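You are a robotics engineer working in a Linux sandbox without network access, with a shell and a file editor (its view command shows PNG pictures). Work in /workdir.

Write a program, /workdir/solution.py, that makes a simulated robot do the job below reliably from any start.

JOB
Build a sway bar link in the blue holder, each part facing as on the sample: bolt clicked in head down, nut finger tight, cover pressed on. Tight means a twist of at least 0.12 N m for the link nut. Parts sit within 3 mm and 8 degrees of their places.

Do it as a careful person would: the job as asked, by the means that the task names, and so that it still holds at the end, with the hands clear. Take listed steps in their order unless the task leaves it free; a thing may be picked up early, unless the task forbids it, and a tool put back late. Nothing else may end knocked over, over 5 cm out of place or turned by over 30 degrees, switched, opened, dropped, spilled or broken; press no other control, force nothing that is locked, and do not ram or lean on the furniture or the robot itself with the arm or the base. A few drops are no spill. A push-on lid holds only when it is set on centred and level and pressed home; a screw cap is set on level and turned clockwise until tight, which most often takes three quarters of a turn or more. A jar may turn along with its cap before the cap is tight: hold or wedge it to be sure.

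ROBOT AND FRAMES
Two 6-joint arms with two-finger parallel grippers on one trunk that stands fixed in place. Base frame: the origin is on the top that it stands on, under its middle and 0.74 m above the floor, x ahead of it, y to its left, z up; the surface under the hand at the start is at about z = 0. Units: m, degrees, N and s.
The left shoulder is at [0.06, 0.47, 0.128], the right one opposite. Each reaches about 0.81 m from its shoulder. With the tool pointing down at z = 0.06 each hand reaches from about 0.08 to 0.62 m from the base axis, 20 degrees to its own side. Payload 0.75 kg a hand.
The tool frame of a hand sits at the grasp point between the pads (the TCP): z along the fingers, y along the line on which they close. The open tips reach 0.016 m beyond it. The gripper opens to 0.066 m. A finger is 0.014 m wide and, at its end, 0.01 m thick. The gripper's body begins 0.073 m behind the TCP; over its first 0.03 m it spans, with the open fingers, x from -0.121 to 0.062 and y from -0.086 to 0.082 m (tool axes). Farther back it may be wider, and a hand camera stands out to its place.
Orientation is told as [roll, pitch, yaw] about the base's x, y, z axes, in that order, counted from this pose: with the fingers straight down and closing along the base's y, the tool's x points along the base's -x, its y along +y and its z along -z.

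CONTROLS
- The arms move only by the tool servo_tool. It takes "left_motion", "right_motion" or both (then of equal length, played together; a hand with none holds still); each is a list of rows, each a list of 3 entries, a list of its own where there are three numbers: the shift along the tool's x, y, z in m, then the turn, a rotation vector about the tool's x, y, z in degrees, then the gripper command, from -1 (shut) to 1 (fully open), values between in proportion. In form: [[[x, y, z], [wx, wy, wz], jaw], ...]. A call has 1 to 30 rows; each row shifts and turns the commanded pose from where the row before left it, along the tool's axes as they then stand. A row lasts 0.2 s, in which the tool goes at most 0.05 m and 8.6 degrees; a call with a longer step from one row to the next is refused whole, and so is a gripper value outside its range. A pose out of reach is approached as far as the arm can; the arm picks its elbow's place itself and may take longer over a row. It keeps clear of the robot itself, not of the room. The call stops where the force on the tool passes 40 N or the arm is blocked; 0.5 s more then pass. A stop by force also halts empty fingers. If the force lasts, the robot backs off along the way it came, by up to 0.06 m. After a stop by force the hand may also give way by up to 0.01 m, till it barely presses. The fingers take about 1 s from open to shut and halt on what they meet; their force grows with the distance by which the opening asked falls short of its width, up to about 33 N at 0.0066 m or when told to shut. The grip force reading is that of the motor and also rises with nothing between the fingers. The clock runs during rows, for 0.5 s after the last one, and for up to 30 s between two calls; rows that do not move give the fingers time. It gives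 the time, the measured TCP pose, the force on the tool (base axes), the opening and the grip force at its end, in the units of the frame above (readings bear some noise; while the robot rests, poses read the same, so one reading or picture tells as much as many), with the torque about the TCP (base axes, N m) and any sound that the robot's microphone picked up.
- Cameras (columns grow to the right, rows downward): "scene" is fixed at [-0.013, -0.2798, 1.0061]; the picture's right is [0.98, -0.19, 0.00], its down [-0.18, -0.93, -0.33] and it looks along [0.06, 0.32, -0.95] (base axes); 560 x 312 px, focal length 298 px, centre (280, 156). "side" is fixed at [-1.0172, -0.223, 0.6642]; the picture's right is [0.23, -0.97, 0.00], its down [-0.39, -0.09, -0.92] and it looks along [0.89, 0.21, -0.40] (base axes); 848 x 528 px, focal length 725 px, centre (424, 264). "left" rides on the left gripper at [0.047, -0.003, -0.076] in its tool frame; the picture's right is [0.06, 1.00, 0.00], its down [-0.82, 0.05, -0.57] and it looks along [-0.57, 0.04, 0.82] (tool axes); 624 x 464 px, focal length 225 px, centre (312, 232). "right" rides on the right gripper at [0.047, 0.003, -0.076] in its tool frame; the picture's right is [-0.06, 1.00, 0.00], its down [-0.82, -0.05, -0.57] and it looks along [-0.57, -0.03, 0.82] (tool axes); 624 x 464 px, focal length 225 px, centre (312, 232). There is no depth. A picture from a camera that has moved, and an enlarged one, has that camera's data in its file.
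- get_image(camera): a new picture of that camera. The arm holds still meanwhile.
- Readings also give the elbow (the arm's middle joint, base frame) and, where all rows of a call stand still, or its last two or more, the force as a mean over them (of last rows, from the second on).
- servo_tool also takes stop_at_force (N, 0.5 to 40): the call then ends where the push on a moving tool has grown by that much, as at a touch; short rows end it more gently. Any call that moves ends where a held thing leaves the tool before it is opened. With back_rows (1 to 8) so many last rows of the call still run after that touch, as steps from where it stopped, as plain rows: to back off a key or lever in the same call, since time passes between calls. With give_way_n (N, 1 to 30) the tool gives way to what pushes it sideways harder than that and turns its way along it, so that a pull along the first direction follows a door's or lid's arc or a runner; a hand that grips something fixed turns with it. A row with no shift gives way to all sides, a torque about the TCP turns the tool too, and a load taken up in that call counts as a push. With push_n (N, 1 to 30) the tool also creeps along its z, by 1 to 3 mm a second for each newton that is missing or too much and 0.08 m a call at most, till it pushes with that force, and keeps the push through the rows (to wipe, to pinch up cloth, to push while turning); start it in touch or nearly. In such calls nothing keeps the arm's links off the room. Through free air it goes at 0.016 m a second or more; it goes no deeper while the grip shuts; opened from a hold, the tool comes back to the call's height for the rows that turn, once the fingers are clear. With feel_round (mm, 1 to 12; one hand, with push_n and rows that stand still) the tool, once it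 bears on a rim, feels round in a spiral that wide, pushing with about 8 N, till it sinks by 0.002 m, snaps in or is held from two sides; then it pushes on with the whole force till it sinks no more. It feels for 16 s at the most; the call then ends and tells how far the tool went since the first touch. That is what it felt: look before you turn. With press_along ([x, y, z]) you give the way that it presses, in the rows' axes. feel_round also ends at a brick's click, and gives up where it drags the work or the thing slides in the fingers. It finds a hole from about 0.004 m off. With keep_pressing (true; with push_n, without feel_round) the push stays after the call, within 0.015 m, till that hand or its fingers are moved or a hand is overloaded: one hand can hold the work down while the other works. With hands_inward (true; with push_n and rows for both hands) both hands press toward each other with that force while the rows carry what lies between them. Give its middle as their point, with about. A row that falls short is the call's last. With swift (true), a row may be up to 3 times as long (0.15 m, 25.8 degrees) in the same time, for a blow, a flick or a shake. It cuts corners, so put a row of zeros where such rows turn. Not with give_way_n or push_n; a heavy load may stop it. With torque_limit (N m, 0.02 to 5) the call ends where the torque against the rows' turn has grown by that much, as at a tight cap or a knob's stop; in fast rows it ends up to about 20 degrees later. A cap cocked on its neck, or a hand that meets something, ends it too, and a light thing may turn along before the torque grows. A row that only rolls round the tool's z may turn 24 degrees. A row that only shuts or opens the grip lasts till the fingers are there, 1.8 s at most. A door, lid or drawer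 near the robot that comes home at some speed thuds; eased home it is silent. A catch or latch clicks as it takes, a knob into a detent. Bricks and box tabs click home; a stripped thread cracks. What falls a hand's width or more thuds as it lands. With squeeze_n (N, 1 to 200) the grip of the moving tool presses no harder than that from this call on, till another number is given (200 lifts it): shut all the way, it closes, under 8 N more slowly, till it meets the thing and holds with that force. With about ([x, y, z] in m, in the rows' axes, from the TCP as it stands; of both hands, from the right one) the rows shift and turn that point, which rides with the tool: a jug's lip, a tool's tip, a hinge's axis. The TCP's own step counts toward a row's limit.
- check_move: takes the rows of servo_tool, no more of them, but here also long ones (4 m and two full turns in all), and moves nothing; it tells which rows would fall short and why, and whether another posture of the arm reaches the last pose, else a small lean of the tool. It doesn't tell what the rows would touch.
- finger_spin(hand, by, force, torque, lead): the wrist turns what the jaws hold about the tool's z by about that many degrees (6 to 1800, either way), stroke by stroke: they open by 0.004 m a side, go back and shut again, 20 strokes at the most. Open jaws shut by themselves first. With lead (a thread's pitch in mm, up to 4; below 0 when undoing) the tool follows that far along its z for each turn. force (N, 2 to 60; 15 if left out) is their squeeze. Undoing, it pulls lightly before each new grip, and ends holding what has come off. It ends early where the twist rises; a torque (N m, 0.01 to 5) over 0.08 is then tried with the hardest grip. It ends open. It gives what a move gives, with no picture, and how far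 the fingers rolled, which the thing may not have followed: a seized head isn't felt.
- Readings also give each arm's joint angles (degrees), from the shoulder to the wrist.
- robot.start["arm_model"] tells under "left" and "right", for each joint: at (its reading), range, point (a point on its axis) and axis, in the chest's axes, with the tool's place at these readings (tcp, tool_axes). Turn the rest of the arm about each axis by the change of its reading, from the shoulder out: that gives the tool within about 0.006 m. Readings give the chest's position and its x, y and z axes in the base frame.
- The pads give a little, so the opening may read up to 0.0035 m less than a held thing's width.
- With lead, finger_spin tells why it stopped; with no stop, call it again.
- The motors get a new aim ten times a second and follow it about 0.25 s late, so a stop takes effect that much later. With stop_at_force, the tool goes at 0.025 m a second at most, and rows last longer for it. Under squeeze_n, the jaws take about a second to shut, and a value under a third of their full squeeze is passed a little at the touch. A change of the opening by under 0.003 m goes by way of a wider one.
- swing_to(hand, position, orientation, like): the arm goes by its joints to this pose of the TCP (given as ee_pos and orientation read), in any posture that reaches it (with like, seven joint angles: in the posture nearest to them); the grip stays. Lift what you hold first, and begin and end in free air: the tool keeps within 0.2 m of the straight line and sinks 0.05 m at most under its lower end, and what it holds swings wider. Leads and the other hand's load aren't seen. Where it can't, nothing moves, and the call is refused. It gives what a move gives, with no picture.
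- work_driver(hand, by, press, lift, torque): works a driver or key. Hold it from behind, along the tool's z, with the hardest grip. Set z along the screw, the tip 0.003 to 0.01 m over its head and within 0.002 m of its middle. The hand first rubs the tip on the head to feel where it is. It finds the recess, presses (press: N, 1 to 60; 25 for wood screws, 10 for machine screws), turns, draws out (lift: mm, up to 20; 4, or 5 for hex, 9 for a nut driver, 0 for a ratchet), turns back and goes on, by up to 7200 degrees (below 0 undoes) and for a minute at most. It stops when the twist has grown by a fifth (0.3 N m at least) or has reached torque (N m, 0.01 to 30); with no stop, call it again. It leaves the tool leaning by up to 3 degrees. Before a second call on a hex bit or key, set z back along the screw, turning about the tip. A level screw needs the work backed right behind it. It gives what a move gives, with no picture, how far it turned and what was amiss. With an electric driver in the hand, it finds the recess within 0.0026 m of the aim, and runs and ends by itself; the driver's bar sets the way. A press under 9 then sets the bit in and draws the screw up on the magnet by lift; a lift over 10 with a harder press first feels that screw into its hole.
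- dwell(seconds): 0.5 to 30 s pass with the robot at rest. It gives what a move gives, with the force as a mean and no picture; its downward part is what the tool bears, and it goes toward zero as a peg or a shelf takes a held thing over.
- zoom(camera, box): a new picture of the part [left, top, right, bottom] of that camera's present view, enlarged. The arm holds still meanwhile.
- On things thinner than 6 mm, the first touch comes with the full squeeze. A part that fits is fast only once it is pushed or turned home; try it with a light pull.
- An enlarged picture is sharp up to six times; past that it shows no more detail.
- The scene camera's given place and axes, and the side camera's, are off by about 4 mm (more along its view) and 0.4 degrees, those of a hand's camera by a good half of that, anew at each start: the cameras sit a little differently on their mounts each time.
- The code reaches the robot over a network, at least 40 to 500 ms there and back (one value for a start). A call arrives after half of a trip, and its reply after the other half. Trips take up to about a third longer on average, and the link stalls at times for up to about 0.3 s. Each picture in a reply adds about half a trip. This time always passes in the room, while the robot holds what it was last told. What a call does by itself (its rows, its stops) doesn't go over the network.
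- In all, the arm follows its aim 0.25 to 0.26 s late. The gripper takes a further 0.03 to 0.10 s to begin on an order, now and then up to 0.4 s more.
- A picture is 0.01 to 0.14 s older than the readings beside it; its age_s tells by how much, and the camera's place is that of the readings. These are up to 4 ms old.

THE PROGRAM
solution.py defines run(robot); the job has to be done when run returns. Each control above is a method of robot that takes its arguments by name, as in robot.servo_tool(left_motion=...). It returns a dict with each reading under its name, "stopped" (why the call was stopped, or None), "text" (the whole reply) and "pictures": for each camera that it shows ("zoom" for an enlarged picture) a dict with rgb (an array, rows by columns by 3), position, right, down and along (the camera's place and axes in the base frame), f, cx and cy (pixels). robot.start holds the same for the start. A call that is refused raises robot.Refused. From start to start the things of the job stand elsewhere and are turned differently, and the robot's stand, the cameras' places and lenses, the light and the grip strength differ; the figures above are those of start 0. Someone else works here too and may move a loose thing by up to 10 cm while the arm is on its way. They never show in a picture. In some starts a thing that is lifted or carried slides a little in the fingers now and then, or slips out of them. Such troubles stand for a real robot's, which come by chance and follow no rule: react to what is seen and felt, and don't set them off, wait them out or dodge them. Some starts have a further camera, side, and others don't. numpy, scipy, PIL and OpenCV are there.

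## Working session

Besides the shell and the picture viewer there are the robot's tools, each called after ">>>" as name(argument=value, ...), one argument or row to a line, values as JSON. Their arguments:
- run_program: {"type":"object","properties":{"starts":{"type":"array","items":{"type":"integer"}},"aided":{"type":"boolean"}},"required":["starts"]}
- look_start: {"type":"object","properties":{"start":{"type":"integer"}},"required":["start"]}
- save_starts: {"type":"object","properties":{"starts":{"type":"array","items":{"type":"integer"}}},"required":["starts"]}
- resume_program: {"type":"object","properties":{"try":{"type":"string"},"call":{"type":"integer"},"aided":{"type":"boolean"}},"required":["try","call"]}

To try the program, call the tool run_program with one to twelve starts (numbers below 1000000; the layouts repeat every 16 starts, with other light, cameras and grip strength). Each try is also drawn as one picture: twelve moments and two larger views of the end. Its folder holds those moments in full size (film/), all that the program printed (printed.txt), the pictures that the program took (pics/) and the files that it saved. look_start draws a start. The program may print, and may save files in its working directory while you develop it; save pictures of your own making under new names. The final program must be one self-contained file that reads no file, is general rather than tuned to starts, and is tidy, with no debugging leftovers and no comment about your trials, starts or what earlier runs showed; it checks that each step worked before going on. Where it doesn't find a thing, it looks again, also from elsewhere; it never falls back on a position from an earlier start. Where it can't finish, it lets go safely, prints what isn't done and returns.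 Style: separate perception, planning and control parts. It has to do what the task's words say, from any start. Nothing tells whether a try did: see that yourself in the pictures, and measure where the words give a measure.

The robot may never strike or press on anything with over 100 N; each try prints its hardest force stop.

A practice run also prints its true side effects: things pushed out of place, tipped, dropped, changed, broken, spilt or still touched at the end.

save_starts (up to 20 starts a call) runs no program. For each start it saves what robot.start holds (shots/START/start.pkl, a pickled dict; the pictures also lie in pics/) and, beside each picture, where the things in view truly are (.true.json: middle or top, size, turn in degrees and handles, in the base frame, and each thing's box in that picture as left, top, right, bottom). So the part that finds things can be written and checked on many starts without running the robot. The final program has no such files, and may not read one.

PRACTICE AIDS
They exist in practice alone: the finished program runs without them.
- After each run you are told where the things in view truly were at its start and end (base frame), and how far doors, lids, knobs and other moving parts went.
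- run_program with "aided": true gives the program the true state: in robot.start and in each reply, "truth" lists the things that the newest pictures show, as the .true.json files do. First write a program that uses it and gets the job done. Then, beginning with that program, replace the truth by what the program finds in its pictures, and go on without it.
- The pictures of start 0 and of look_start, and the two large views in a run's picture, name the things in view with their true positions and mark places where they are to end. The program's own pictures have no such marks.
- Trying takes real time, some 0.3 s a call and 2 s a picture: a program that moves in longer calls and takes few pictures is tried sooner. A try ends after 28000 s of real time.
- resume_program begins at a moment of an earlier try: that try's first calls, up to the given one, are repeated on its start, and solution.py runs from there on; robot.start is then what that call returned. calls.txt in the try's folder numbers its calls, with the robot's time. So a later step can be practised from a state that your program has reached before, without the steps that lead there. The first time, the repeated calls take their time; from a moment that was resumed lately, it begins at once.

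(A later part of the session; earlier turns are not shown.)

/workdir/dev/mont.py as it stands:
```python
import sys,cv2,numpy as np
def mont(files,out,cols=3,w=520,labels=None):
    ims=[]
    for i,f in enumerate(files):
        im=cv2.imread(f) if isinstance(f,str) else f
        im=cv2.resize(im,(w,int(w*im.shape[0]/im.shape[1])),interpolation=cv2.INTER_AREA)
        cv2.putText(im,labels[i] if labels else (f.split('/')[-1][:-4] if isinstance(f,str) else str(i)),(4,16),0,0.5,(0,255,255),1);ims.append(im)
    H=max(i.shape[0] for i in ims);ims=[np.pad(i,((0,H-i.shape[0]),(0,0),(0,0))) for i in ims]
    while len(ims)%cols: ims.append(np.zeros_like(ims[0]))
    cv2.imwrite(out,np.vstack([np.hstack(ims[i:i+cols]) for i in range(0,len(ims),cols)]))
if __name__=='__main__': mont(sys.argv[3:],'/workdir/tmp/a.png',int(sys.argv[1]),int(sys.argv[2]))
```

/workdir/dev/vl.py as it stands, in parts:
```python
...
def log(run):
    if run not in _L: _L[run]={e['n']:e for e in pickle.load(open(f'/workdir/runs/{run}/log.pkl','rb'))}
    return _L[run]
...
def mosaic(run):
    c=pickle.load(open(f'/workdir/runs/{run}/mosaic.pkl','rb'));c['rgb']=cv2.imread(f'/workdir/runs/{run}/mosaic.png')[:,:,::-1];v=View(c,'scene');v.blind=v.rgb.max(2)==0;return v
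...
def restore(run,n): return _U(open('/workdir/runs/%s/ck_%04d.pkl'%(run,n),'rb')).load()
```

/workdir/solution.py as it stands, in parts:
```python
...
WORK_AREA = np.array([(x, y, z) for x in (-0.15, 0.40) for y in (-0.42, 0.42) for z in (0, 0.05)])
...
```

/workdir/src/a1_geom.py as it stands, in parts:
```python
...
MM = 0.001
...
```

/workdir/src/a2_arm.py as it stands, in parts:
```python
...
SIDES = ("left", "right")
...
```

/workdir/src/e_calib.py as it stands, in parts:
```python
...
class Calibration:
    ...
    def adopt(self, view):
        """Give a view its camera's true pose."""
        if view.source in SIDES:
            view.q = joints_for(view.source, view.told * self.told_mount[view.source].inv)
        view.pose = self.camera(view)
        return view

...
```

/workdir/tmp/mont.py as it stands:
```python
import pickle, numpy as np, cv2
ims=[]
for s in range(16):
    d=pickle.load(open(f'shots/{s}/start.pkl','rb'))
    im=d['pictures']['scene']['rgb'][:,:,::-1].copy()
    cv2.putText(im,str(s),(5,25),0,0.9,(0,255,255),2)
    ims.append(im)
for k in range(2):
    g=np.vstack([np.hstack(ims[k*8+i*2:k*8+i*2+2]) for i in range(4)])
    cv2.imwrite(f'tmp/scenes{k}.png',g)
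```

>>> run_program(
  starts=[64,66,68,69,70,71,73,74,76,77,78,79],
)

```text
start 64: the program ran to its end; ended at 130 s after 66 calls; force stops 0; side effects: none; picture: runs/030_start64/film.png
truly, at the start (base frame, m): dished washer middle [0.058, 0.124, 0.023], turned -73.0 degrees; red bushing middle [-0.071, 0.221, 0.014], turned -158.0 degrees; red bushing middle [0.008, -0.259, 0.029], turned -66.0 degrees; dished washer middle [0.153, -0.267, 0.018], turned -66.0 degrees; black spacer middle [0.097, -0.028, 0.036], turned 175.0 degrees; dished washer middle [0.068, -0.233, 0.023], turned -66.0 degrees; red bushing middle [0.056, -0.181, 0.01], turned 121.0 degrees; red bushing middle [0.12, 0.143, 0.029], turned -73.0 degrees; dished washer middle [-0.023, 0.167, 0.018], turned -73.0 degrees; long link bolt middle [0.101, 0.205, 0.091], turned -73.0 degrees; link nut middle [0.034, -0.319, 0.023], turned -66.0 degrees; yellow nut cover middle [0.074, -0.344, 0.018], turned -62.0 degrees; sample link middle [0.29, -0.14, 0.094], turned -90.0 degrees; sample sign middle [0.29, -0.265, 0.023], turned -90.0 degrees; grease tube middle [0.49, 0.31, 0.075], turned -96.0 degrees; washer fluid jug middle [0.49, -0.52, 0.135], turned -82.0 degrees
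truly, at the end (base frame, m): dished washer middle [0.058, 0.124, 0.023], turned -73.0 degrees; red bushing middle [-0.071, 0.221, 0.014], turned -158.0 degrees; red bushing middle [0.008, -0.259, 0.029], turned -66.0 degrees; dished washer middle [0.153, -0.267, 0.018], turned -66.0 degrees; black spacer middle [0.097, -0.028, 0.036], turned 175.0 degrees; dished washer middle [0.068, -0.233, 0.023], turned -66.0 degrees; red bushing middle [0.056, -0.181, 0.01], turned 121.0 degrees; red bushing middle [0.12, 0.143, 0.029], turned -73.0 degrees; dished washer middle [-0.023, 0.167, 0.018], turned -73.0 degrees; long link bolt middle [0.101, 0.205, 0.091], turned -73.0 degrees; link nut middle [0.034, -0.319, 0.023], turned -66.0 degrees; yellow nut cover middle [0.074, -0.344, 0.018], turned -62.0 degrees; bolt board middle [0.048, 0.158, 0.017], turned -73.0 degrees; washer fluid jug middle [0.49, -0.52, 0.135], turned -82.0 degrees; sample sign middle [0.29, -0.265, 0.023], turned -90.0 degrees; nut board middle [0.082, -0.265, 0.013], turned -66.0 degrees

start 66: the program ran to its end; ended at 126 s after 47 calls; force stops 0; side effects: none; picture: runs/030_start66/film.png
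truly, at the start (base frame, m): dished washer middle [0.22, 0.199, 0.023], turned -91.0 degrees; red bushing middle [0.157, 0.321, 0.013], turned -36.0 degrees; red bushing middle [0.025, -0.16, 0.029], turned -89.0 degrees; dished washer middle [0.157, -0.222, 0.018], turned -89.0 degrees; black spacer middle [0.201, 0.361, 0.028], turned -152.0 degrees; dished washer middle [0.09, -0.158, 0.023], turned -89.0 degrees; red bushing middle [0.252, 0.042, 0.01], turned 127.0 degrees; red bushing middle [0.285, 0.198, 0.029], turned -91.0 degrees; dished washer middle [0.156, 0.266, 0.018], turned -91.0 degrees; long link bolt middle [0.286, 0.263, 0.091], turned -91.0 degrees; link nut middle [0.027, -0.225, 0.023], turned -89.0 degrees; yellow nut cover middle [0.149, 0.029, 0.017], turned -130.0 degrees; sample link middle [0.34, -0.04, 0.094], turned -90.0 degrees; sample sign middle [0.34, -0.165, 0.023], turned -90.0 degrees; bolt board middle [0.221, 0.234, 0.017], turned -91.0 degrees; nut board middle [0.091, -0.193, 0.013], turned -89.0 degrees
truly, at the end (base frame, m): dished washer middle [0.22, 0.199, 0.023], turned -91.0 degrees; red bushing middle [0.157, 0.321, 0.013], turned -36.0 degrees; red bushing middle [0.025, -0.16, 0.029], turned -89.0 degrees; dished washer middle [0.157, -0.222, 0.018], turned -89.0 degrees; black spacer middle [0.201, 0.361, 0.028], turned -152.0 degrees; dished washer middle [0.09, -0.158, 0.023], turned -89.0 degrees; red bushing middle [0.252, 0.042, 0.01], turned 127.0 degrees; red bushing middle [0.285, 0.198, 0.029], turned -91.0 degrees; dished washer middle [0.156, 0.266, 0.018], turned -91.0 degrees; long link bolt middle [0.286, 0.263, 0.091], turned -91.0 degrees; link nut middle [0.027, -0.225, 0.023], turned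 -89.0 degrees; yellow nut cover middle [0.149, 0.029, 0.017], turned -130.0 degrees; sample link middle [0.34, -0.04, 0.094], turned -90.0 degrees; nut board middle [0.091, -0.193, 0.013], turned -89.0 degrees; bolt board middle [0.221, 0.234, 0.017], turned -91.0 degrees; sample sign middle [0.34, -0.165, 0.023], turned -90.0 degrees

start 68: the program ran to its end; ended at 121 s after 47 calls; force stops 0; side effects: none; picture: runs/030_start68/film.png
truly, at the start (base frame, m): dished washer middle [0.18, -0.207, 0.023], turned 80.0 degrees; red bushing middle [-0.032, -0.18, 0.01], turned 134.0 degrees; red bushing middle [0.154, 0.136, 0.029], turned 95.0 degrees; dished washer middle [0.019, 0.19, 0.018], turned 95.0 degrees; black spacer middle [0.271, -0.338, 0.028], turned -67.0 degrees; dished washer middle [0.089, 0.13, 0.023], turned 95.0 degrees; red bushing middle [0.098, 0.289, 0.01], turned -42.0 degrees; red bushing middle [0.116, -0.196, 0.029], turned 80.0 degrees; dished washer middle [0.232, -0.283, 0.018], turned 80.0 degrees; long link bolt middle [0.104, -0.26, 0.091], turned 80.0 degrees; link nut middle [0.148, 0.2, 0.023], turned 95.0 degrees; yellow nut cover middle [0.104, -0.034, 0.017], turned 92.0 degrees; bolt board middle [0.174, -0.242, 0.017], turned 80.0 degrees; nut board middle [0.086, 0.165, 0.013], turned 95.0 degrees
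truly, at the end (base frame, m): dished washer middle [0.18, -0.207, 0.023], turned 80.0 degrees; red bushing middle [-0.032, -0.18, 0.01], turned 134.0 degrees; red bushing middle [0.154, 0.136, 0.029], turned 95.0 degrees; dished washer middle [0.019, 0.19, 0.018], turned 95.0 degrees; black spacer middle [0.271, -0.338, 0.028], turned -67.0 degrees; dished washer middle [0.089, 0.13, 0.023], turned 95.0 degrees; red bushing middle [0.098, 0.289, 0.01], turned -42.0 degrees; red bushing middle [0.116, -0.196, 0.029], turned 80.0 degrees; dished washer middle [0.232, -0.283, 0.018], turned 80.0 degrees; long link bolt middle [0.104, -0.26, 0.091], turned 80.0 degrees; link nut middle [0.148, 0.2, 0.023], turned 95.0 degrees; yellow nut cover middle [0.104, -0.034, 0.017], turned 92.0 degrees; nut board middle [0.086, 0.165, 0.013], turned 95.0 degrees; bolt board middle [0.174, -0.242, 0.017], turned 80.0 degrees; sample link middle [-0.09, 0.09, 0.094], turned 90.0 degrees; sample sign middle [-0.09, 0.215, 0.023], turned 90.0 degrees

start 69: the program ran to its end; ended at 120 s after 49 calls; force stops 0; side effects: none; picture: runs/030_start69/film.png
truly, at the start (base frame, m): dished washer middle [0.157, 0.109, 0.023], turned -105.0 degrees; red bushing middle [0.14, 0.189, 0.023], turned -177.0 degrees; red bushing middle [0.082, -0.226, 0.029], turned -126.0 degrees; dished washer middle [0.149, -0.355, 0.018], turned -126.0 degrees; black spacer middle [0.2, -0.063, 0.008], turned 179.0 degrees; dished washer middle [0.135, -0.264, 0.023], turned -126.0 degrees; red bushing middle [0.211, -0.313, 0.019], turned -92.0 degrees; red bushing middle [0.219, 0.092, 0.029], turned -105.0 degrees; dished washer middle [0.111, 0.189, 0.018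], turned -105.0 degrees; long link bolt middle [0.237, 0.154, 0.091], turned -105.0 degrees; link nut middle [0.044, -0.278, 0.023], turned -126.0 degrees; yellow nut cover middle [0.246, -0.066, 0.009], turned 59.0 degrees; sample sign middle [0.34, -0.265, 0.023], turned -90.0 degrees; sample link middle [0.34, -0.14, 0.094], turned -90.0 degrees; grease tube middle [0.54, 0.31, 0.075], turned -96.0 degrees; nut board middle [0.114, -0.292, 0.013], turned -126.0 degrees
truly, at the end (base frame, m): dished washer middle [0.157, 0.109, 0.023], turned -105.0 degrees; red bushing middle [0.14, 0.189, 0.023], turned -177.0 degrees; red bushing middle [0.082, -0.226, 0.029], turned -126.0 degrees; dished washer middle [0.149, -0.355, 0.018], turned -126.0 degrees; black spacer middle [0.2, -0.063, 0.008], turned 179.0 degrees; dished washer middle [0.135, -0.264, 0.023], turned -126.0 degrees; red bushing middle [0.211, -0.313, 0.019], turned -92.0 degrees; red bushing middle [0.219, 0.092, 0.029], turned -105.0 degrees; dished washer middle [0.111, 0.189, 0.018], turned -105.0 degrees; long link bolt middle [0.237, 0.154, 0.091], turned -105.0 degrees; link nut middle [0.044, -0.278, 0.023], turned -126.0 degrees; yellow nut cover middle [0.246, -0.066, 0.009], turned 59.0 degrees; sample link middle [0.34, -0.14, 0.094], turned -90.0 degrees; nut board middle [0.114, -0.292, 0.013], turned -126.0 degrees; bolt board middle [0.166, 0.143, 0.017], turned -105.0 degrees; sample sign middle [0.34, -0.265, 0.023], turned -90.0 degrees

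start 70: the program ran to its end; ended at 131 s after 48 calls; force stops 0; side effects: none; picture: runs/030_start70/film.png
truly, at the start (base frame, m): dished washer middle [0.152, 0.252, 0.023], turned -72.0 degrees; red bushing middle [0.091, 0.324, 0.019], turned 157.0 degrees; red bushing middle [0.1, -0.074, 0.029], turned -95.0 degrees; dished washer middle [0.223, -0.151, 0.018], turned -95.0 degrees; black spacer middle [0.133, 0.02, 0.036], turned -49.0 degrees; dished washer middle [0.164, -0.08, 0.023], turned -95.0 degrees; red bushing middle [0.039, -0.249, 0.01], turned -164.0 degrees; red bushing middle [0.214, 0.271, 0.029], turned -72.0 degrees; dished washer middle [0.071, 0.294, 0.018], turned -72.0 degrees; long link bolt middle [0.194, 0.333, 0.091], turned -72.0 degrees; link nut middle [0.094, -0.139, 0.023], turned -95.0 degrees; yellow nut cover middle [-0.022, -0.108, 0.009], turned -88.0 degrees; sample link middle [0.34, -0.04, 0.094], turned -90.0 degrees; grease tube middle [0.54, 0.41, 0.075], turned -96.0 degrees; sample sign middle [0.34, -0.165, 0.023], turned -90.0 degrees; nut board middle [0.161, -0.115, 0.013], turned -95.0 degrees
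truly, at the end (base frame, m): dished washer middle [0.152, 0.252, 0.023], turned -72.0 degrees; red bushing middle [0.091, 0.324, 0.019], turned 157.0 degrees; red bushing middle [0.1, -0.074, 0.029], turned -95.0 degrees; dished washer middle [0.223, -0.151, 0.018], turned -95.0 degrees; black spacer middle [0.133, 0.02, 0.036], turned -49.0 degrees; dished washer middle [0.164, -0.08, 0.023], turned -95.0 degrees; red bushing middle [0.039, -0.249, 0.01], turned -164.0 degrees; red bushing middle [0.214, 0.271, 0.029], turned -72.0 degrees; dished washer middle [0.071, 0.294, 0.018], turned -72.0 degrees; long link bolt middle [0.194, 0.333, 0.091], turned -72.0 degrees; link nut middle [0.094, -0.139, 0.023], turned -95.0 degrees; yellow nut cover middle [-0.022, -0.108, 0.009], turned -88.0 degrees; nut board middle [0.161, -0.115, 0.013], turned -95.0 degrees; sample link middle [0.34, -0.04, 0.094], turned -90.0 degrees; bolt board middle [0.142, 0.285, 0.017], turned -72.0 degrees; sample sign middle [0.34, -0.165, 0.023], turned -90.0 degrees

start 71: the program ran to its end; ended at 180 s after 77 calls; force stops 0; side effects: none; picture: runs/030_start71/film.png
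truly, at the start (base frame, m): dished washer middle [0.192, 0.128, 0.023], turned -70.0 degrees; red bushing middle [0.087, 0.22, 0.013], turned -145.0 degrees; red bushing middle [0.046, -0.245, 0.029], turned -108.0 degrees; dished washer middle [0.15, -0.346, 0.018], turned -108.0 degrees; black spacer middle [0.215, -0.086, 0.028], turned 139.0 degrees; dished washer middle [0.108, -0.265, 0.023], turned -108.0 degrees; red bushing middle [0.091, -0.087, 0.018], turned 58.0 degrees; red bushing middle [0.253, 0.15, 0.029], turned -70.0 degrees; dished washer middle [0.108, 0.167, 0.018], turned -70.0 degrees; long link bolt middle [0.231, 0.211, 0.091], turned -70.0 degrees; link nut middle [0.026, -0.307, 0.023], turned -108.0 degrees; yellow nut cover middle [0.115, -0.155, 0.009], turned 145.0 degrees; sample link middle [0.29, -0.14, 0.094], turned -90.0 degrees; bolt board middle [0.18, 0.161, 0.017], turned -70.0 degrees; sample sign middle [0.29, -0.265, 0.023], turned -90.0 degrees; grease tube middle [0.49, 0.31, 0.075], turned -96.0 degrees
truly, at the end (base frame, m): dished washer middle [0.192, 0.128, 0.023], turned -70.0 degrees; red bushing middle [0.087, 0.22, 0.013], turned -145.0 degrees; red bushing middle [0.046, -0.245, 0.029], turned -108.0 degrees; dished washer middle [0.15, -0.346, 0.018], turned -108.0 degrees; black spacer middle [0.215, -0.086, 0.028], turned 139.0 degrees; dished washer middle [0.108, -0.265, 0.023], turned -108.0 degrees; red bushing middle [0.091, -0.087, 0.018], turned 58.0 degrees; red bushing middle [0.253, 0.15, 0.029], turned -70.0 degrees; dished washer middle [0.108, 0.167, 0.018], turned -70.0 degrees; long link bolt middle [0.231, 0.211, 0.091], turned -70.0 degrees; link nut middle [0.026, -0.307,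 0.023], turned -108.0 degrees; yellow nut cover middle [0.115, -0.155, 0.009], turned 145.0 degrees; bolt board middle [0.18, 0.161, 0.017], turned -70.0 degrees; washer fluid jug middle [0.49, -0.52, 0.135], turned -82.0 degrees; sample sign middle [0.29, -0.265, 0.023], turned -90.0 degrees; nut board middle [0.097, -0.298, 0.013], turned -108.0 degrees

start 73: the program ran to its end; ended at 127 s after 46 calls; force stops 0; side effects: none; picture: runs/030_start73/film.png
truly, at the start (base frame, m): dished washer middle [0.125, 0.144, 0.023], turned -60.0 degrees; red bushing middle [0.273, 0.05, 0.01], turned 171.0 degrees; red bushing middle [0.032, -0.17, 0.029], turned -109.0 degrees; dished washer middle [0.132, -0.274, 0.018], turned -109.0 degrees; black spacer middle [0.219, -0.094, 0.028], turned -145.0 degrees; dished washer middle [0.093, -0.191, 0.023], turned -109.0 degrees; red bushing middle [0.098, 0.046, 0.01], turned 55.0 degrees; red bushing middle [0.181, 0.177, 0.029], turned -60.0 degrees; dished washer middle [0.036, 0.168, 0.018], turned -60.0 degrees; long link bolt middle [0.149, 0.233, 0.091], turned -60.0 degrees; link nut middle [0.01, -0.231, 0.023], turned -109.0 degrees; yellow nut cover middle [0.254, -0.148, 0.009], turned 23.0 degrees; sample link middle [0.34, -0.14, 0.094], turned -90.0 degrees; sample sign middle [0.34, -0.265, 0.023], turned -90.0 degrees; grease tube middle [0.54, 0.31, 0.075], turned -96.0 degrees; bolt board middle [0.108, 0.175, 0.017], turned -60.0 degrees
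truly, at the end (base frame, m): dished washer middle [0.125, 0.144, 0.023], turned -60.0 degrees; red bushing middle [0.273, 0.05, 0.01], turned 171.0 degrees; red bushing middle [0.032, -0.17, 0.029], turned -109.0 degrees; dished washer middle [0.132, -0.274, 0.018], turned -109.0 degrees; black spacer middle [0.219, -0.094, 0.028], turned -145.0 degrees; dished washer middle [0.093, -0.191, 0.023], turned -109.0 degrees; red bushing middle [0.098, 0.046, 0.01], turned 55.0 degrees; red bushing middle [0.181, 0.177, 0.029], turned -60.0 degrees; dished washer middle [0.036, 0.168, 0.018], turned -60.0 degrees; long link bolt middle [0.149, 0.233, 0.091], turned -60.0 degrees; link nut middle [0.01, -0.231, 0.023], turned -109.0 degrees; yellow nut cover middle [0.254, -0.148, 0.009], turned 23.0 degrees; nut board middle [0.081, -0.224, 0.013], turned -109.0 degrees; sample link middle [0.34, -0.14, 0.094], turned -90.0 degrees; bolt board middle [0.108, 0.175, 0.017], turned -60.0 degrees; sample sign middle [0.34, -0.265, 0.023], turned -90.0 degrees

start 74: the program ran to its end; ended at 113 s after 47 calls; force stops 0; side effects: none; picture: runs/030_start74/film.png
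truly, at the start (base frame, m): dished washer middle [0.205, 0.226, 0.023], turned -114.0 degrees; red bushing middle [0.325, 0.345, 0.01], turned 83.0 degrees; red bushing middle [0.105, -0.14, 0.029], turned -95.0 degrees; dished washer middle [0.23, -0.216, 0.018], turned -95.0 degrees; black spacer middle [0.194, 0.039, 0.028], turned 16.0 degrees; dished washer middle [0.17, -0.146, 0.023], turned -95.0 degrees; red bushing middle [0.137, 0.027, 0.018], turned 167.0 degrees; red bushing middle [0.264, 0.199, 0.029], turned -114.0 degrees; dished washer middle [0.172, 0.311, 0.018], turned -114.0 degrees; long link bolt middle [0.291, 0.259, 0.091], turned -114.0 degrees; link nut middle [0.1, -0.205, 0.023], turned -95.0 degrees; yellow nut cover middle [0.211, -0.012, 0.009], turned -140.0 degrees; sample link middle [0.34, -0.04, 0.094], turned -90.0 degrees; sample sign middle [0.34, -0.165, 0.023], turned -90.0 degrees; bolt board middle [0.219, 0.258, 0.017], turned -114.0 degrees; nut board middle [0.167, -0.181, 0.013], turned -95.0 degrees
truly, at the end (base frame, m): dished washer middle [0.205, 0.226, 0.023], turned -114.0 degrees; red bushing middle [0.325, 0.345, 0.01], turned 83.0 degrees; red bushing middle [0.105, -0.14, 0.029], turned -95.0 degrees; dished washer middle [0.23, -0.216, 0.018], turned -95.0 degrees; black spacer middle [0.194, 0.039, 0.028], turned 16.0 degrees; dished washer middle [0.17, -0.146, 0.023], turned -95.0 degrees; red bushing middle [0.137, 0.027, 0.018], turned 167.0 degrees; red bushing middle [0.264, 0.199, 0.029], turned -114.0 degrees; dished washer middle [0.172, 0.311, 0.018], turned -114.0 degrees; long link bolt middle [0.291, 0.259, 0.091], turned -114.0 degrees; link nut middle [0.1, -0.205, 0.023], turned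 -95.0 degrees; yellow nut cover middle [0.211, -0.012, 0.009], turned -140.0 degrees; nut board middle [0.167, -0.181, 0.013], turned -95.0 degrees; sample link middle [0.34, -0.04, 0.094], turned -90.0 degrees; bolt board middle [0.219, 0.258, 0.017], turned -114.0 degrees; sample sign middle [0.34, -0.165, 0.023], turned -90.0 degrees

start 76: the program ran to its end; ended at 120 s after 47 calls; force stops 0; side effects: none; picture: runs/030_start76/film.png
truly, at the start (base frame, m): dished washer middle [0.073, 0.175, 0.023], turned -70.0 degrees; red bushing middle [0.258, 0.123, 0.01], turned -98.0 degrees; red bushing middle [0.077, -0.154, 0.029], turned -76.0 degrees; dished washer middle [0.219, -0.187, 0.018], turned -76.0 degrees; black spacer middle [0.056, 0.061, 0.008], turned 74.0 degrees; dished washer middle [0.14, -0.139, 0.023], turned -76.0 degrees; red bushing middle [0.189, -0.185, 0.023], turned -99.0 degrees; red bushing middle [0.135, 0.197, 0.029], turned -70.0 degrees; dished washer middle [-0.01, 0.215, 0.018], turned -70.0 degrees; long link bolt middle [0.113, 0.258, 0.091], turned -70.0 degrees; link nut middle [0.093, -0.218, 0.023], turned -76.0 degrees; yellow nut cover middle [0.329, 0.107, 0.009], turned 10.0 degrees; sample link middle [0.34, -0.04, 0.094], turned -90.0 degrees; sample sign middle [0.34, -0.165, 0.023], turned -90.0 degrees; nut board middle [0.149, -0.173, 0.013], turned -76.0 degrees; bolt board middle [0.062, 0.208, 0.017], turned -70.0 degrees
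truly, at the end (base frame, m): dished washer middle [0.073, 0.175, 0.023], turned -70.0 degrees; red bushing middle [0.258, 0.123, 0.01], turned -98.0 degrees; red bushing middle [0.077, -0.154, 0.029], turned -76.0 degrees; dished washer middle [0.219, -0.187, 0.018], turned -76.0 degrees; black spacer middle [0.056, 0.061, 0.008], turned 74.0 degrees; dished washer middle [0.14, -0.139, 0.023], turned -76.0 degrees; red bushing middle [0.189, -0.185, 0.023], turned -99.0 degrees; red bushing middle [0.135, 0.197, 0.029], turned -70.0 degrees; dished washer middle [-0.01, 0.215, 0.018], turned -70.0 degrees; long link bolt middle [0.113, 0.258, 0.091], turned -70.0 degrees; link nut middle [0.093, -0.218, 0.023], turned -76.0 degrees; yellow nut cover middle [0.329, 0.107, 0.009], turned 10.0 degrees; bolt board middle [0.062, 0.208, 0.017], turned -70.0 degrees; nut board middle [0.149, -0.173, 0.013], turned -76.0 degrees; sample link middle [0.34, -0.04, 0.094], turned -90.0 degrees; sample sign middle [0.34, -0.165, 0.023], turned -90.0 degrees

start 77: the program ran to its end; ended at 132 s after 47 calls; force stops 0; side effects: none; picture: runs/030_start77/film.png
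truly, at the start (base frame, m): dished washer middle [0.233, 0.13, 0.023], turned -92.0 degrees; red bushing middle [0.256, 0.005, 0.01], turned -126.0 degrees; red bushing middle [0.072, -0.188, 0.029], turned -95.0 degrees; dished washer middle [0.196, -0.263, 0.018], turned -95.0 degrees; black spacer middle [0.14, -0.095, 0.036], turned 139.0 degrees; dished washer middle [0.137, -0.193, 0.023], turned -95.0 degrees; red bushing middle [0.092, -0.344, 0.01], turned -20.0 degrees; red bushing middle [0.298, 0.128, 0.029], turned -92.0 degrees; dished washer middle [0.17, 0.197, 0.018], turned -92.0 degrees; long link bolt middle [0.3, 0.193, 0.091], turned -92.0 degrees; link nut middle [0.067, -0.253, 0.023], turned -95.0 degrees; yellow nut cover middle [0.203, 0.028, 0.009], turned 169.0 degrees; sample link middle [0.34, -0.14, 0.094], turned -90.0 degrees; bolt board middle [0.234, 0.165, 0.017], turned -92.0 degrees; sample sign middle [0.34, -0.265, 0.023], turned -90.0 degrees; grease tube middle [0.54, 0.31, 0.075], turned -96.0 degrees
truly, at the end (base frame, m): dished washer middle [0.233, 0.13, 0.023], turned -92.0 degrees; red bushing middle [0.256, 0.005, 0.01], turned -126.0 degrees; red bushing middle [0.072, -0.188, 0.029], turned -95.0 degrees; dished washer middle [0.196, -0.263, 0.018], turned -95.0 degrees; black spacer middle [0.14, -0.095, 0.036], turned 139.0 degrees; dished washer middle [0.137, -0.193, 0.023], turned -95.0 degrees; red bushing middle [0.092, -0.344, 0.01], turned -20.0 degrees; red bushing middle [0.298, 0.128, 0.029], turned -92.0 degrees; dished washer middle [0.17, 0.197, 0.018], turned -92.0 degrees; long link bolt middle [0.3, 0.193, 0.091], turned -92.0 degrees; link nut middle [0.067, -0.253, 0.023], turned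 -95.0 degrees; yellow nut cover middle [0.203, 0.028, 0.009], turned 169.0 degrees; nut board middle [0.134, -0.228, 0.013], turned -95.0 degrees; sample link middle [0.34, -0.14, 0.094], turned -90.0 degrees; bolt board middle [0.234, 0.165, 0.017], turned -92.0 degrees; sample sign middle [0.34, -0.265, 0.023], turned -90.0 degrees

start 78: the program ran to its end; ended at 127 s after 46 calls; force stops 0; side effects: none; picture: runs/030_start78/film.png
truly, at the start (base frame, m): dished washer middle [0.266, 0.187, 0.023], turned -51.0 degrees; red bushing middle [0.072, 0.319, 0.01], turned 166.0 degrees; red bushing middle [0.018, -0.165, 0.029], turned -101.0 degrees; dished washer middle [0.132, -0.255, 0.018], turned -101.0 degrees; black spacer middle [0.14, -0.015, 0.036], turned 151.0 degrees; dished washer middle [0.081, -0.178, 0.023], turned -101.0 degrees; red bushing middle [0.114, -0.071, 0.01], turned -174.0 degrees; red bushing middle [0.317, 0.227, 0.029], turned -51.0 degrees; dished washer middle [0.175, 0.197, 0.018], turned -51.0 degrees; long link bolt middle [0.277, 0.278, 0.091], turned -51.0 degrees; link nut middle [0.005, -0.229, 0.023], turned -101.0 degrees; yellow nut cover middle [0.222, -0.174, 0.009], turned 76.0 degrees; sample link middle [0.34, -0.09, 0.094], turned -90.0 degrees; sample sign middle [0.34, -0.215, 0.023], turned -90.0 degrees; bolt board middle [0.245, 0.214, 0.017], turned -51.0 degrees; grease tube middle [0.54, 0.36, 0.075], turned -96.0 degrees
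truly, at the end (base frame, m): dished washer middle [0.266, 0.187, 0.023], turned -51.0 degrees; red bushing middle [0.072, 0.319, 0.01], turned 166.0 degrees; red bushing middle [0.018, -0.165, 0.029], turned -101.0 degrees; dished washer middle [0.132, -0.255, 0.018], turned -101.0 degrees; black spacer middle [0.14, -0.015, 0.036], turned 151.0 degrees; dished washer middle [0.081, -0.178, 0.023], turned -101.0 degrees; red bushing middle [0.114, -0.071, 0.01], turned -174.0 degrees; red bushing middle [0.317, 0.227, 0.029], turned -51.0 degrees; dished washer middle [0.175, 0.197, 0.018], turned -51.0 degrees; long link bolt middle [0.277, 0.278, 0.091], turned -51.0 degrees; link nut middle [0.005, -0.229, 0.023], turned -101.0 degrees; yellow nut cover middle [0.222, -0.174, 0.009], turned 76.0 degrees; nut board middle [0.074, -0.212, 0.013], turned -101.0 degrees; sample link middle [0.34, -0.09, 0.094], turned -90.0 degrees; bolt board middle [0.245, 0.214, 0.017], turned -51.0 degrees; sample sign middle [0.34, -0.215, 0.023], turned -90.0 degrees

start 79: the program ran to its end; ended at 114 s after 49 calls; force stops 0; side effects: none; picture: runs/030_start79/film.png
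truly, at the start (base frame, m): dished washer middle [0.183, 0.255, 0.023], turned -94.0 degrees; red bushing middle [0.0, 0.246, 0.01], turned 46.0 degrees; red bushing middle [-0.019, -0.099, 0.029], turned -91.0 degrees; dished washer middle [0.11, -0.165, 0.018], turned -91.0 degrees; black spacer middle [0.05, 0.343, 0.008], turned 85.0 degrees; dished washer middle [0.046, -0.099, 0.023], turned -91.0 degrees; red bushing middle [0.264, -0.066, 0.01], turned -160.0 degrees; red bushing middle [0.248, 0.25, 0.029], turned -94.0 degrees; dished washer middle [0.124, 0.325, 0.018], turned -94.0 degrees; long link bolt middle [0.253, 0.315, 0.091], turned -94.0 degrees; link nut middle [-0.02, -0.164, 0.023], turned -91.0 degrees; yellow nut cover middle [-0.02, -0.27, 0.009], turned 90.0 degrees; sample link middle [0.34, -0.04, 0.094], turned -90.0 degrees; sample sign middle [0.34, -0.165, 0.023], turned -90.0 degrees; bolt board middle [0.186, 0.29, 0.017], turned -94.0 degrees; nut board middle [0.046, -0.134, 0.013], turned -91.0 degrees
truly, at the end (base frame, m): dished washer middle [0.183, 0.255, 0.023], turned -94.0 degrees; red bushing middle [0.0, 0.246, 0.01], turned 46.0 degrees; red bushing middle [-0.019, -0.099, 0.029], turned -91.0 degrees; dished washer middle [0.11, -0.165, 0.018], turned -91.0 degrees; black spacer middle [0.05, 0.343, 0.008], turned 85.0 degrees; dished washer middle [0.046, -0.099, 0.023], turned -91.0 degrees; red bushing middle [0.264, -0.066, 0.01], turned -160.0 degrees; red bushing middle [0.248, 0.25, 0.029], turned -94.0 degrees; dished washer middle [0.124, 0.325, 0.018], turned -94.0 degrees; long link bolt middle [0.253, 0.315, 0.091], turned -94.0 degrees; link nut middle [-0.02, -0.164, 0.023], turned -91.0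 degrees; yellow nut cover middle [-0.02, -0.27, 0.009], turned 90.0 degrees; nut board middle [0.046, -0.134, 0.013], turned -91.0 degrees; sample link middle [0.34, -0.04, 0.094], turned -90.0 degrees; bolt board middle [0.186, 0.29, 0.017], turned -94.0 degrees; sample sign middle [0.34, -0.165, 0.023], turned -90.0 degrees
```

```bash
cd /workdir/runs; for d in 030_*; do echo "== $d"; grep -E 'fixture' $d/notes.txt | awk '{s=$0; sub(/.*score /,"",s); split(s,a," "); printf "%s%s:%.1f ", a[1], (a[2]=="True"?"":"X"), a[3]}'; echo; grep -E 'search|Error|Stuck' $d/notes.txt | cut -c1-80 | tr '\n' ' '; tail -2 $d/notes.txt | cut -c1-260; done
```

```text
== 030_start64
0.62:2.8 0.63:1.2 0.57:2.7 0.76:1.9 0.77:1.3 0.77:1.3 0.79:1.0 0.62:2.6 0.62:3.4 0.68X:6.9 
[38] search ['bushing', 'spacer', 'washer', 'bolt'] 0.2 -0.1 [42] search ['bushing', 'spacer', 'washer', 'bolt'] 0.2 -0.3 [47] search ['bushing', 'washer', 'bolt'] 0.0 -0.22 [51] search ['bushing', 'washer', 'bolt'] 0.2 0.1 [57] search ['bushing', 'washer', 'bolt'] 0.2 0.3 [62] search ['bushing', 'washer', 'bolt'] 0.0 0.22 [66] {'nut board': array([  85.96, -263.4 ,    0.  ]), 'holder': array([ 73.08, -48.08,   0.  ])} [-0.4   0.77  0.  ] [0.13 0.14 0.  ]
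[66] CHECKPOINT bearings t=129
== 030_start66
0.64:2.4 0.67:1.2 0.64:0.7 0.66:1.5 0.51:3.4 0.51:3.0 0.46:2.3 0.78:5.8 0.77:1.1 0.77:1.2 0.76:3.0 0.63X:8.7 0.61:2.5 0.62:2.5 
[47] {'bolt board': array([217.88, 235.83,   0.  ]), 'nut board': array([  90.89, -191.65,    0.  ]), 'holder': array([118.43,  50.28,   0.  ])} [-0.29  0.68  0.  ] [ 0.33 -0.04  0.  ]
[47] CHECKPOINT bearings t=126
== 030_start68
0.73:1.8 0.72:0.7 0.71:1.1 0.70:1.7 0.61:2.0 0.57:2.5 0.48:2.1 0.75:2.2 0.74:1.3 0.74:1.3 0.75:1.6 0.57:1.9 0.56:1.7 0.55:1.2 
[47] {'bolt board': array([ 175.82, -241.62,    0.  ]), 'nut board': array([ 85.83, 165.97,   0.  ]), 'holder': array([130.24,   0.61,   0.  ])} [ 0.17 -1.76  0.  ] [-0.08  0.09  0.  ]
[47] CHECKPOINT bearings t=121
== 030_start69
0.74:0.7 0.72:1.1 0.72:1.6 0.73:1.1 0.58:1.2 0.63:1.6 0.54:2.2 0.72:2.8 0.75:0.9 0.69:1.1 0.74:1.6 0.60:3.3 0.55:1.8 0.59:2.7 
[49] {'bolt board': array([164.72, 143.66,   0.  ]), 'holder': array([118.52, -49.51,   0.  ]), 'nut board': array([ 111.34, -292.01,    0.  ])} [ 0.37 -1.52  0.  ] [ 0.33 -0.14  0.  ]
[49] CHECKPOINT bearings t=119
== 030_start70
0.68:1.8 0.69:0.8 0.65:1.5 0.67:1.4 0.49:3.9 0.50:1.9 0.50:2.3 0.73:2.0 0.73:0.9 0.70:1.2 0.73:1.3 0.56:1.6 0.58:1.5 0.61:1.4 
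[48] {'holder': array([125.26,  48.48,   0.  ]), 'nut board': array([ 165.34, -116.33,    0.  ]), 'bolt board': array([147.5 , 282.72,   0.  ])} [0.88 0.22 0.  ] [ 0.33 -0.04  0.  ]
[48] CHECKPOINT bearings t=131
== 030_start71
0.74:2.0 0.73:1.7 0.72:1.3 0.72:1.4 0.58:1.9 0.60:2.8 0.57:1.7 0.75:2.9 0.75:0.9 0.73:1.3 0.75:2.0 0.52:2.5 0.60:1.3 0.66X:6.6 
[49] search ['cover', 'spacer'] 0.2 -0.1 [53] search ['cover'] 0.2 -0.3 [58] search ['cover'] 0.0 -0.22 [62] search ['cover'] 0.2 0.1 [68] search ['cover'] 0.2 0.3 [73] search ['cover'] 0.0 0.22 [77] {'nut board': array([ 107.45, -292.98,    0.  ]), 'bolt board': array([184.1, 164.7,   0. ]), 'holder': array([ 77.44, -46.22,   0.  ])} [ 0.   -1.26  0.  ] [ 0.28 -0.14  0.  ]
[77] CHECKPOINT bearings t=178
== 030_start73
0.71:1.0 0.71:1.0 0.69:0.7 0.71:1.2 0.54:1.9 0.57:1.9 0.53:1.7 0.76:2.7 0.77:1.3 0.73:0.7 0.76:1.8 0.64:1.9 0.58:0.9 0.63:1.8 
[46] {'nut board': array([  77.53, -224.85,    0.  ]), 'holder': array([117.9 , -50.85,   0.  ]), 'bolt board': array([108.77, 174.04,   0.  ])} [ 1.11 -0.25  0.  ] None
[46] CHECKPOINT bearings t=127
== 030_start74
0.73:2.2 0.74:1.0 0.74:1.3 0.75:1.3 0.64:2.6 0.58:1.4 0.56:1.0 0.76:3.4 0.76:1.7 0.74:2.3 0.76:2.0 0.62:2.6 0.62:4.9 0.65:3.7 
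[47] {'holder': array([123.06,  50.96,   0.  ]), 'nut board': array([ 169.38, -179.48,    0.  ]), 'bolt board': array([220.41, 259.15,   0.  ])} [-0.46 -1.11  0.  ] [ 0.33 -0.03  0.  ]
[47] CHECKPOINT bearings t=113
== 030_start76
0.69:1.5 0.69:0.8 0.68:0.8 0.69:0.8 0.54:1.5 0.51:2.8 0.50:2.7 0.74:2.1 0.71:0.9 0.71:2.0 0.73:1.4 0.65:2.3 0.57:1.0 0.60:1.4 
[47] {'holder': array([120.7 ,  47.82,   0.  ]), 'bolt board': array([ 63.72, 207.11,   0.  ]), 'nut board': array([ 147.02, -175.7 ,    0.  ])} [-1.4   0.37  0.  ] [ 0.33 -0.03  0.  ]
[47] CHECKPOINT bearings t=120
== 030_start77
0.66:0.7 0.66:0.7 0.65:1.4 0.66:1.5 0.49:2.5 0.54:2.0 0.48:1.8 0.78:2.0 0.78:1.5 0.75:1.3 0.77:2.0 0.63:3.6 0.59:2.6 0.66:2.7 
[47] {'bolt board': array([232.65, 166.12,   0.  ]), 'nut board': array([ 132.94, -226.48,    0.  ]), 'holder': array([118.93, -48.77,   0.  ])} [-0.96  0.18  0.  ] [ 0.35 -0.14  0.  ]
[47] CHECKPOINT bearings t=131
== 030_start78
0.71:2.6 0.73:1.2 0.71:1.0 0.71:0.9 0.57:2.0 0.60:2.2 0.57:1.8 0.74:1.5 0.75:0.9 0.73:1.7 0.74:1.1 0.62:2.4 0.59:1.3 0.58:1.9 
[46] {'holder': array([116.22,  -0.1 ,   0.  ]), 'bolt board': array([239.54, 215.14,   0.  ]), 'nut board': array([  73.21, -212.99,    0.  ])} [ 0.47 -1.73  0.  ] [ 0.35 -0.08  0.  ]
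[46] CHECKPOINT bearings t=127
== 030_start79
0.71:2.2 0.71:1.2 0.72:1.8 0.75:1.3 0.67:2.0 0.59:2.2 0.54:1.8 0.76:1.5 0.77:1.0 0.75:1.2 0.73:1.8 0.63:2.8 0.60:2.9 0.64:2.1 
[49] {'bolt board': array([183.16, 288.86,   0.  ]), 'nut board': array([  45.1, -136.9,    0. ]), 'holder': array([118.85,  48.54,   0.  ])} [-0.63  0.47  0.  ] [ 0.33 -0.04  0.  ]
[49] CHECKPOINT bearings t=114
```

```bash
cd /workdir/dev; cat >> vl.py <<'E'
def first_ck(run): return restore(run,int(sorted(glob.glob(f'/workdir/runs/{run}/ck_*'))[0][-8:-4]))
def remosaic(run,rig,n0=None,points=None,detail=0.75*MM):
    L=log(run)
    if n0 is None: n0=min(n for n,e in L.items() if e['fn']=='get_image')
    it=iter(range(n0,9999));cam=L[n0]['args']['camera']
    def link(control,**k):
        n=next(it);key,c=list(L[n]['r']['cams'].items())[0];c=dict(c);c['rgb']=cv2.imread(f'/workdir/runs/{run}/im_{n:04d}.png')[:,:,::-1];return {'pictures':{key:c}}
    rig.eyes.link=link
    if cam in SIDES: rig.hands[cam].width=0.066
    keep=rig.calibration.mounts['scene'].value.copy()
    if cam=='scene' and n0<15: rig.calibration.mounts['scene'].value[:]=0
    v=rig.eyes.mosaic(cam,WORK_AREA if points is None else points,detail);rig.calibration.mounts['scene'].value[:]=keep
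    return rig.calibration.adopt(v)
E
cat > c5.py <<'E'
from vl import *
ims=[]
for s in (64,71,73):
    run=f'030_start{s}';rig=first_ck(run);v=remosaic(run,rig);ims.append(v.rgb[:,:,::-1].copy());print(v.rgb.shape)
mont(ims,'/workdir/tmp/a.png',3,620)
E
python3 c5.py; grep -h 'seen cover' ../runs/030_start71/notes.txt
```

```text
(870, 1363, 3)
(1160, 1349, 3)
(850, 1358, 3)
```

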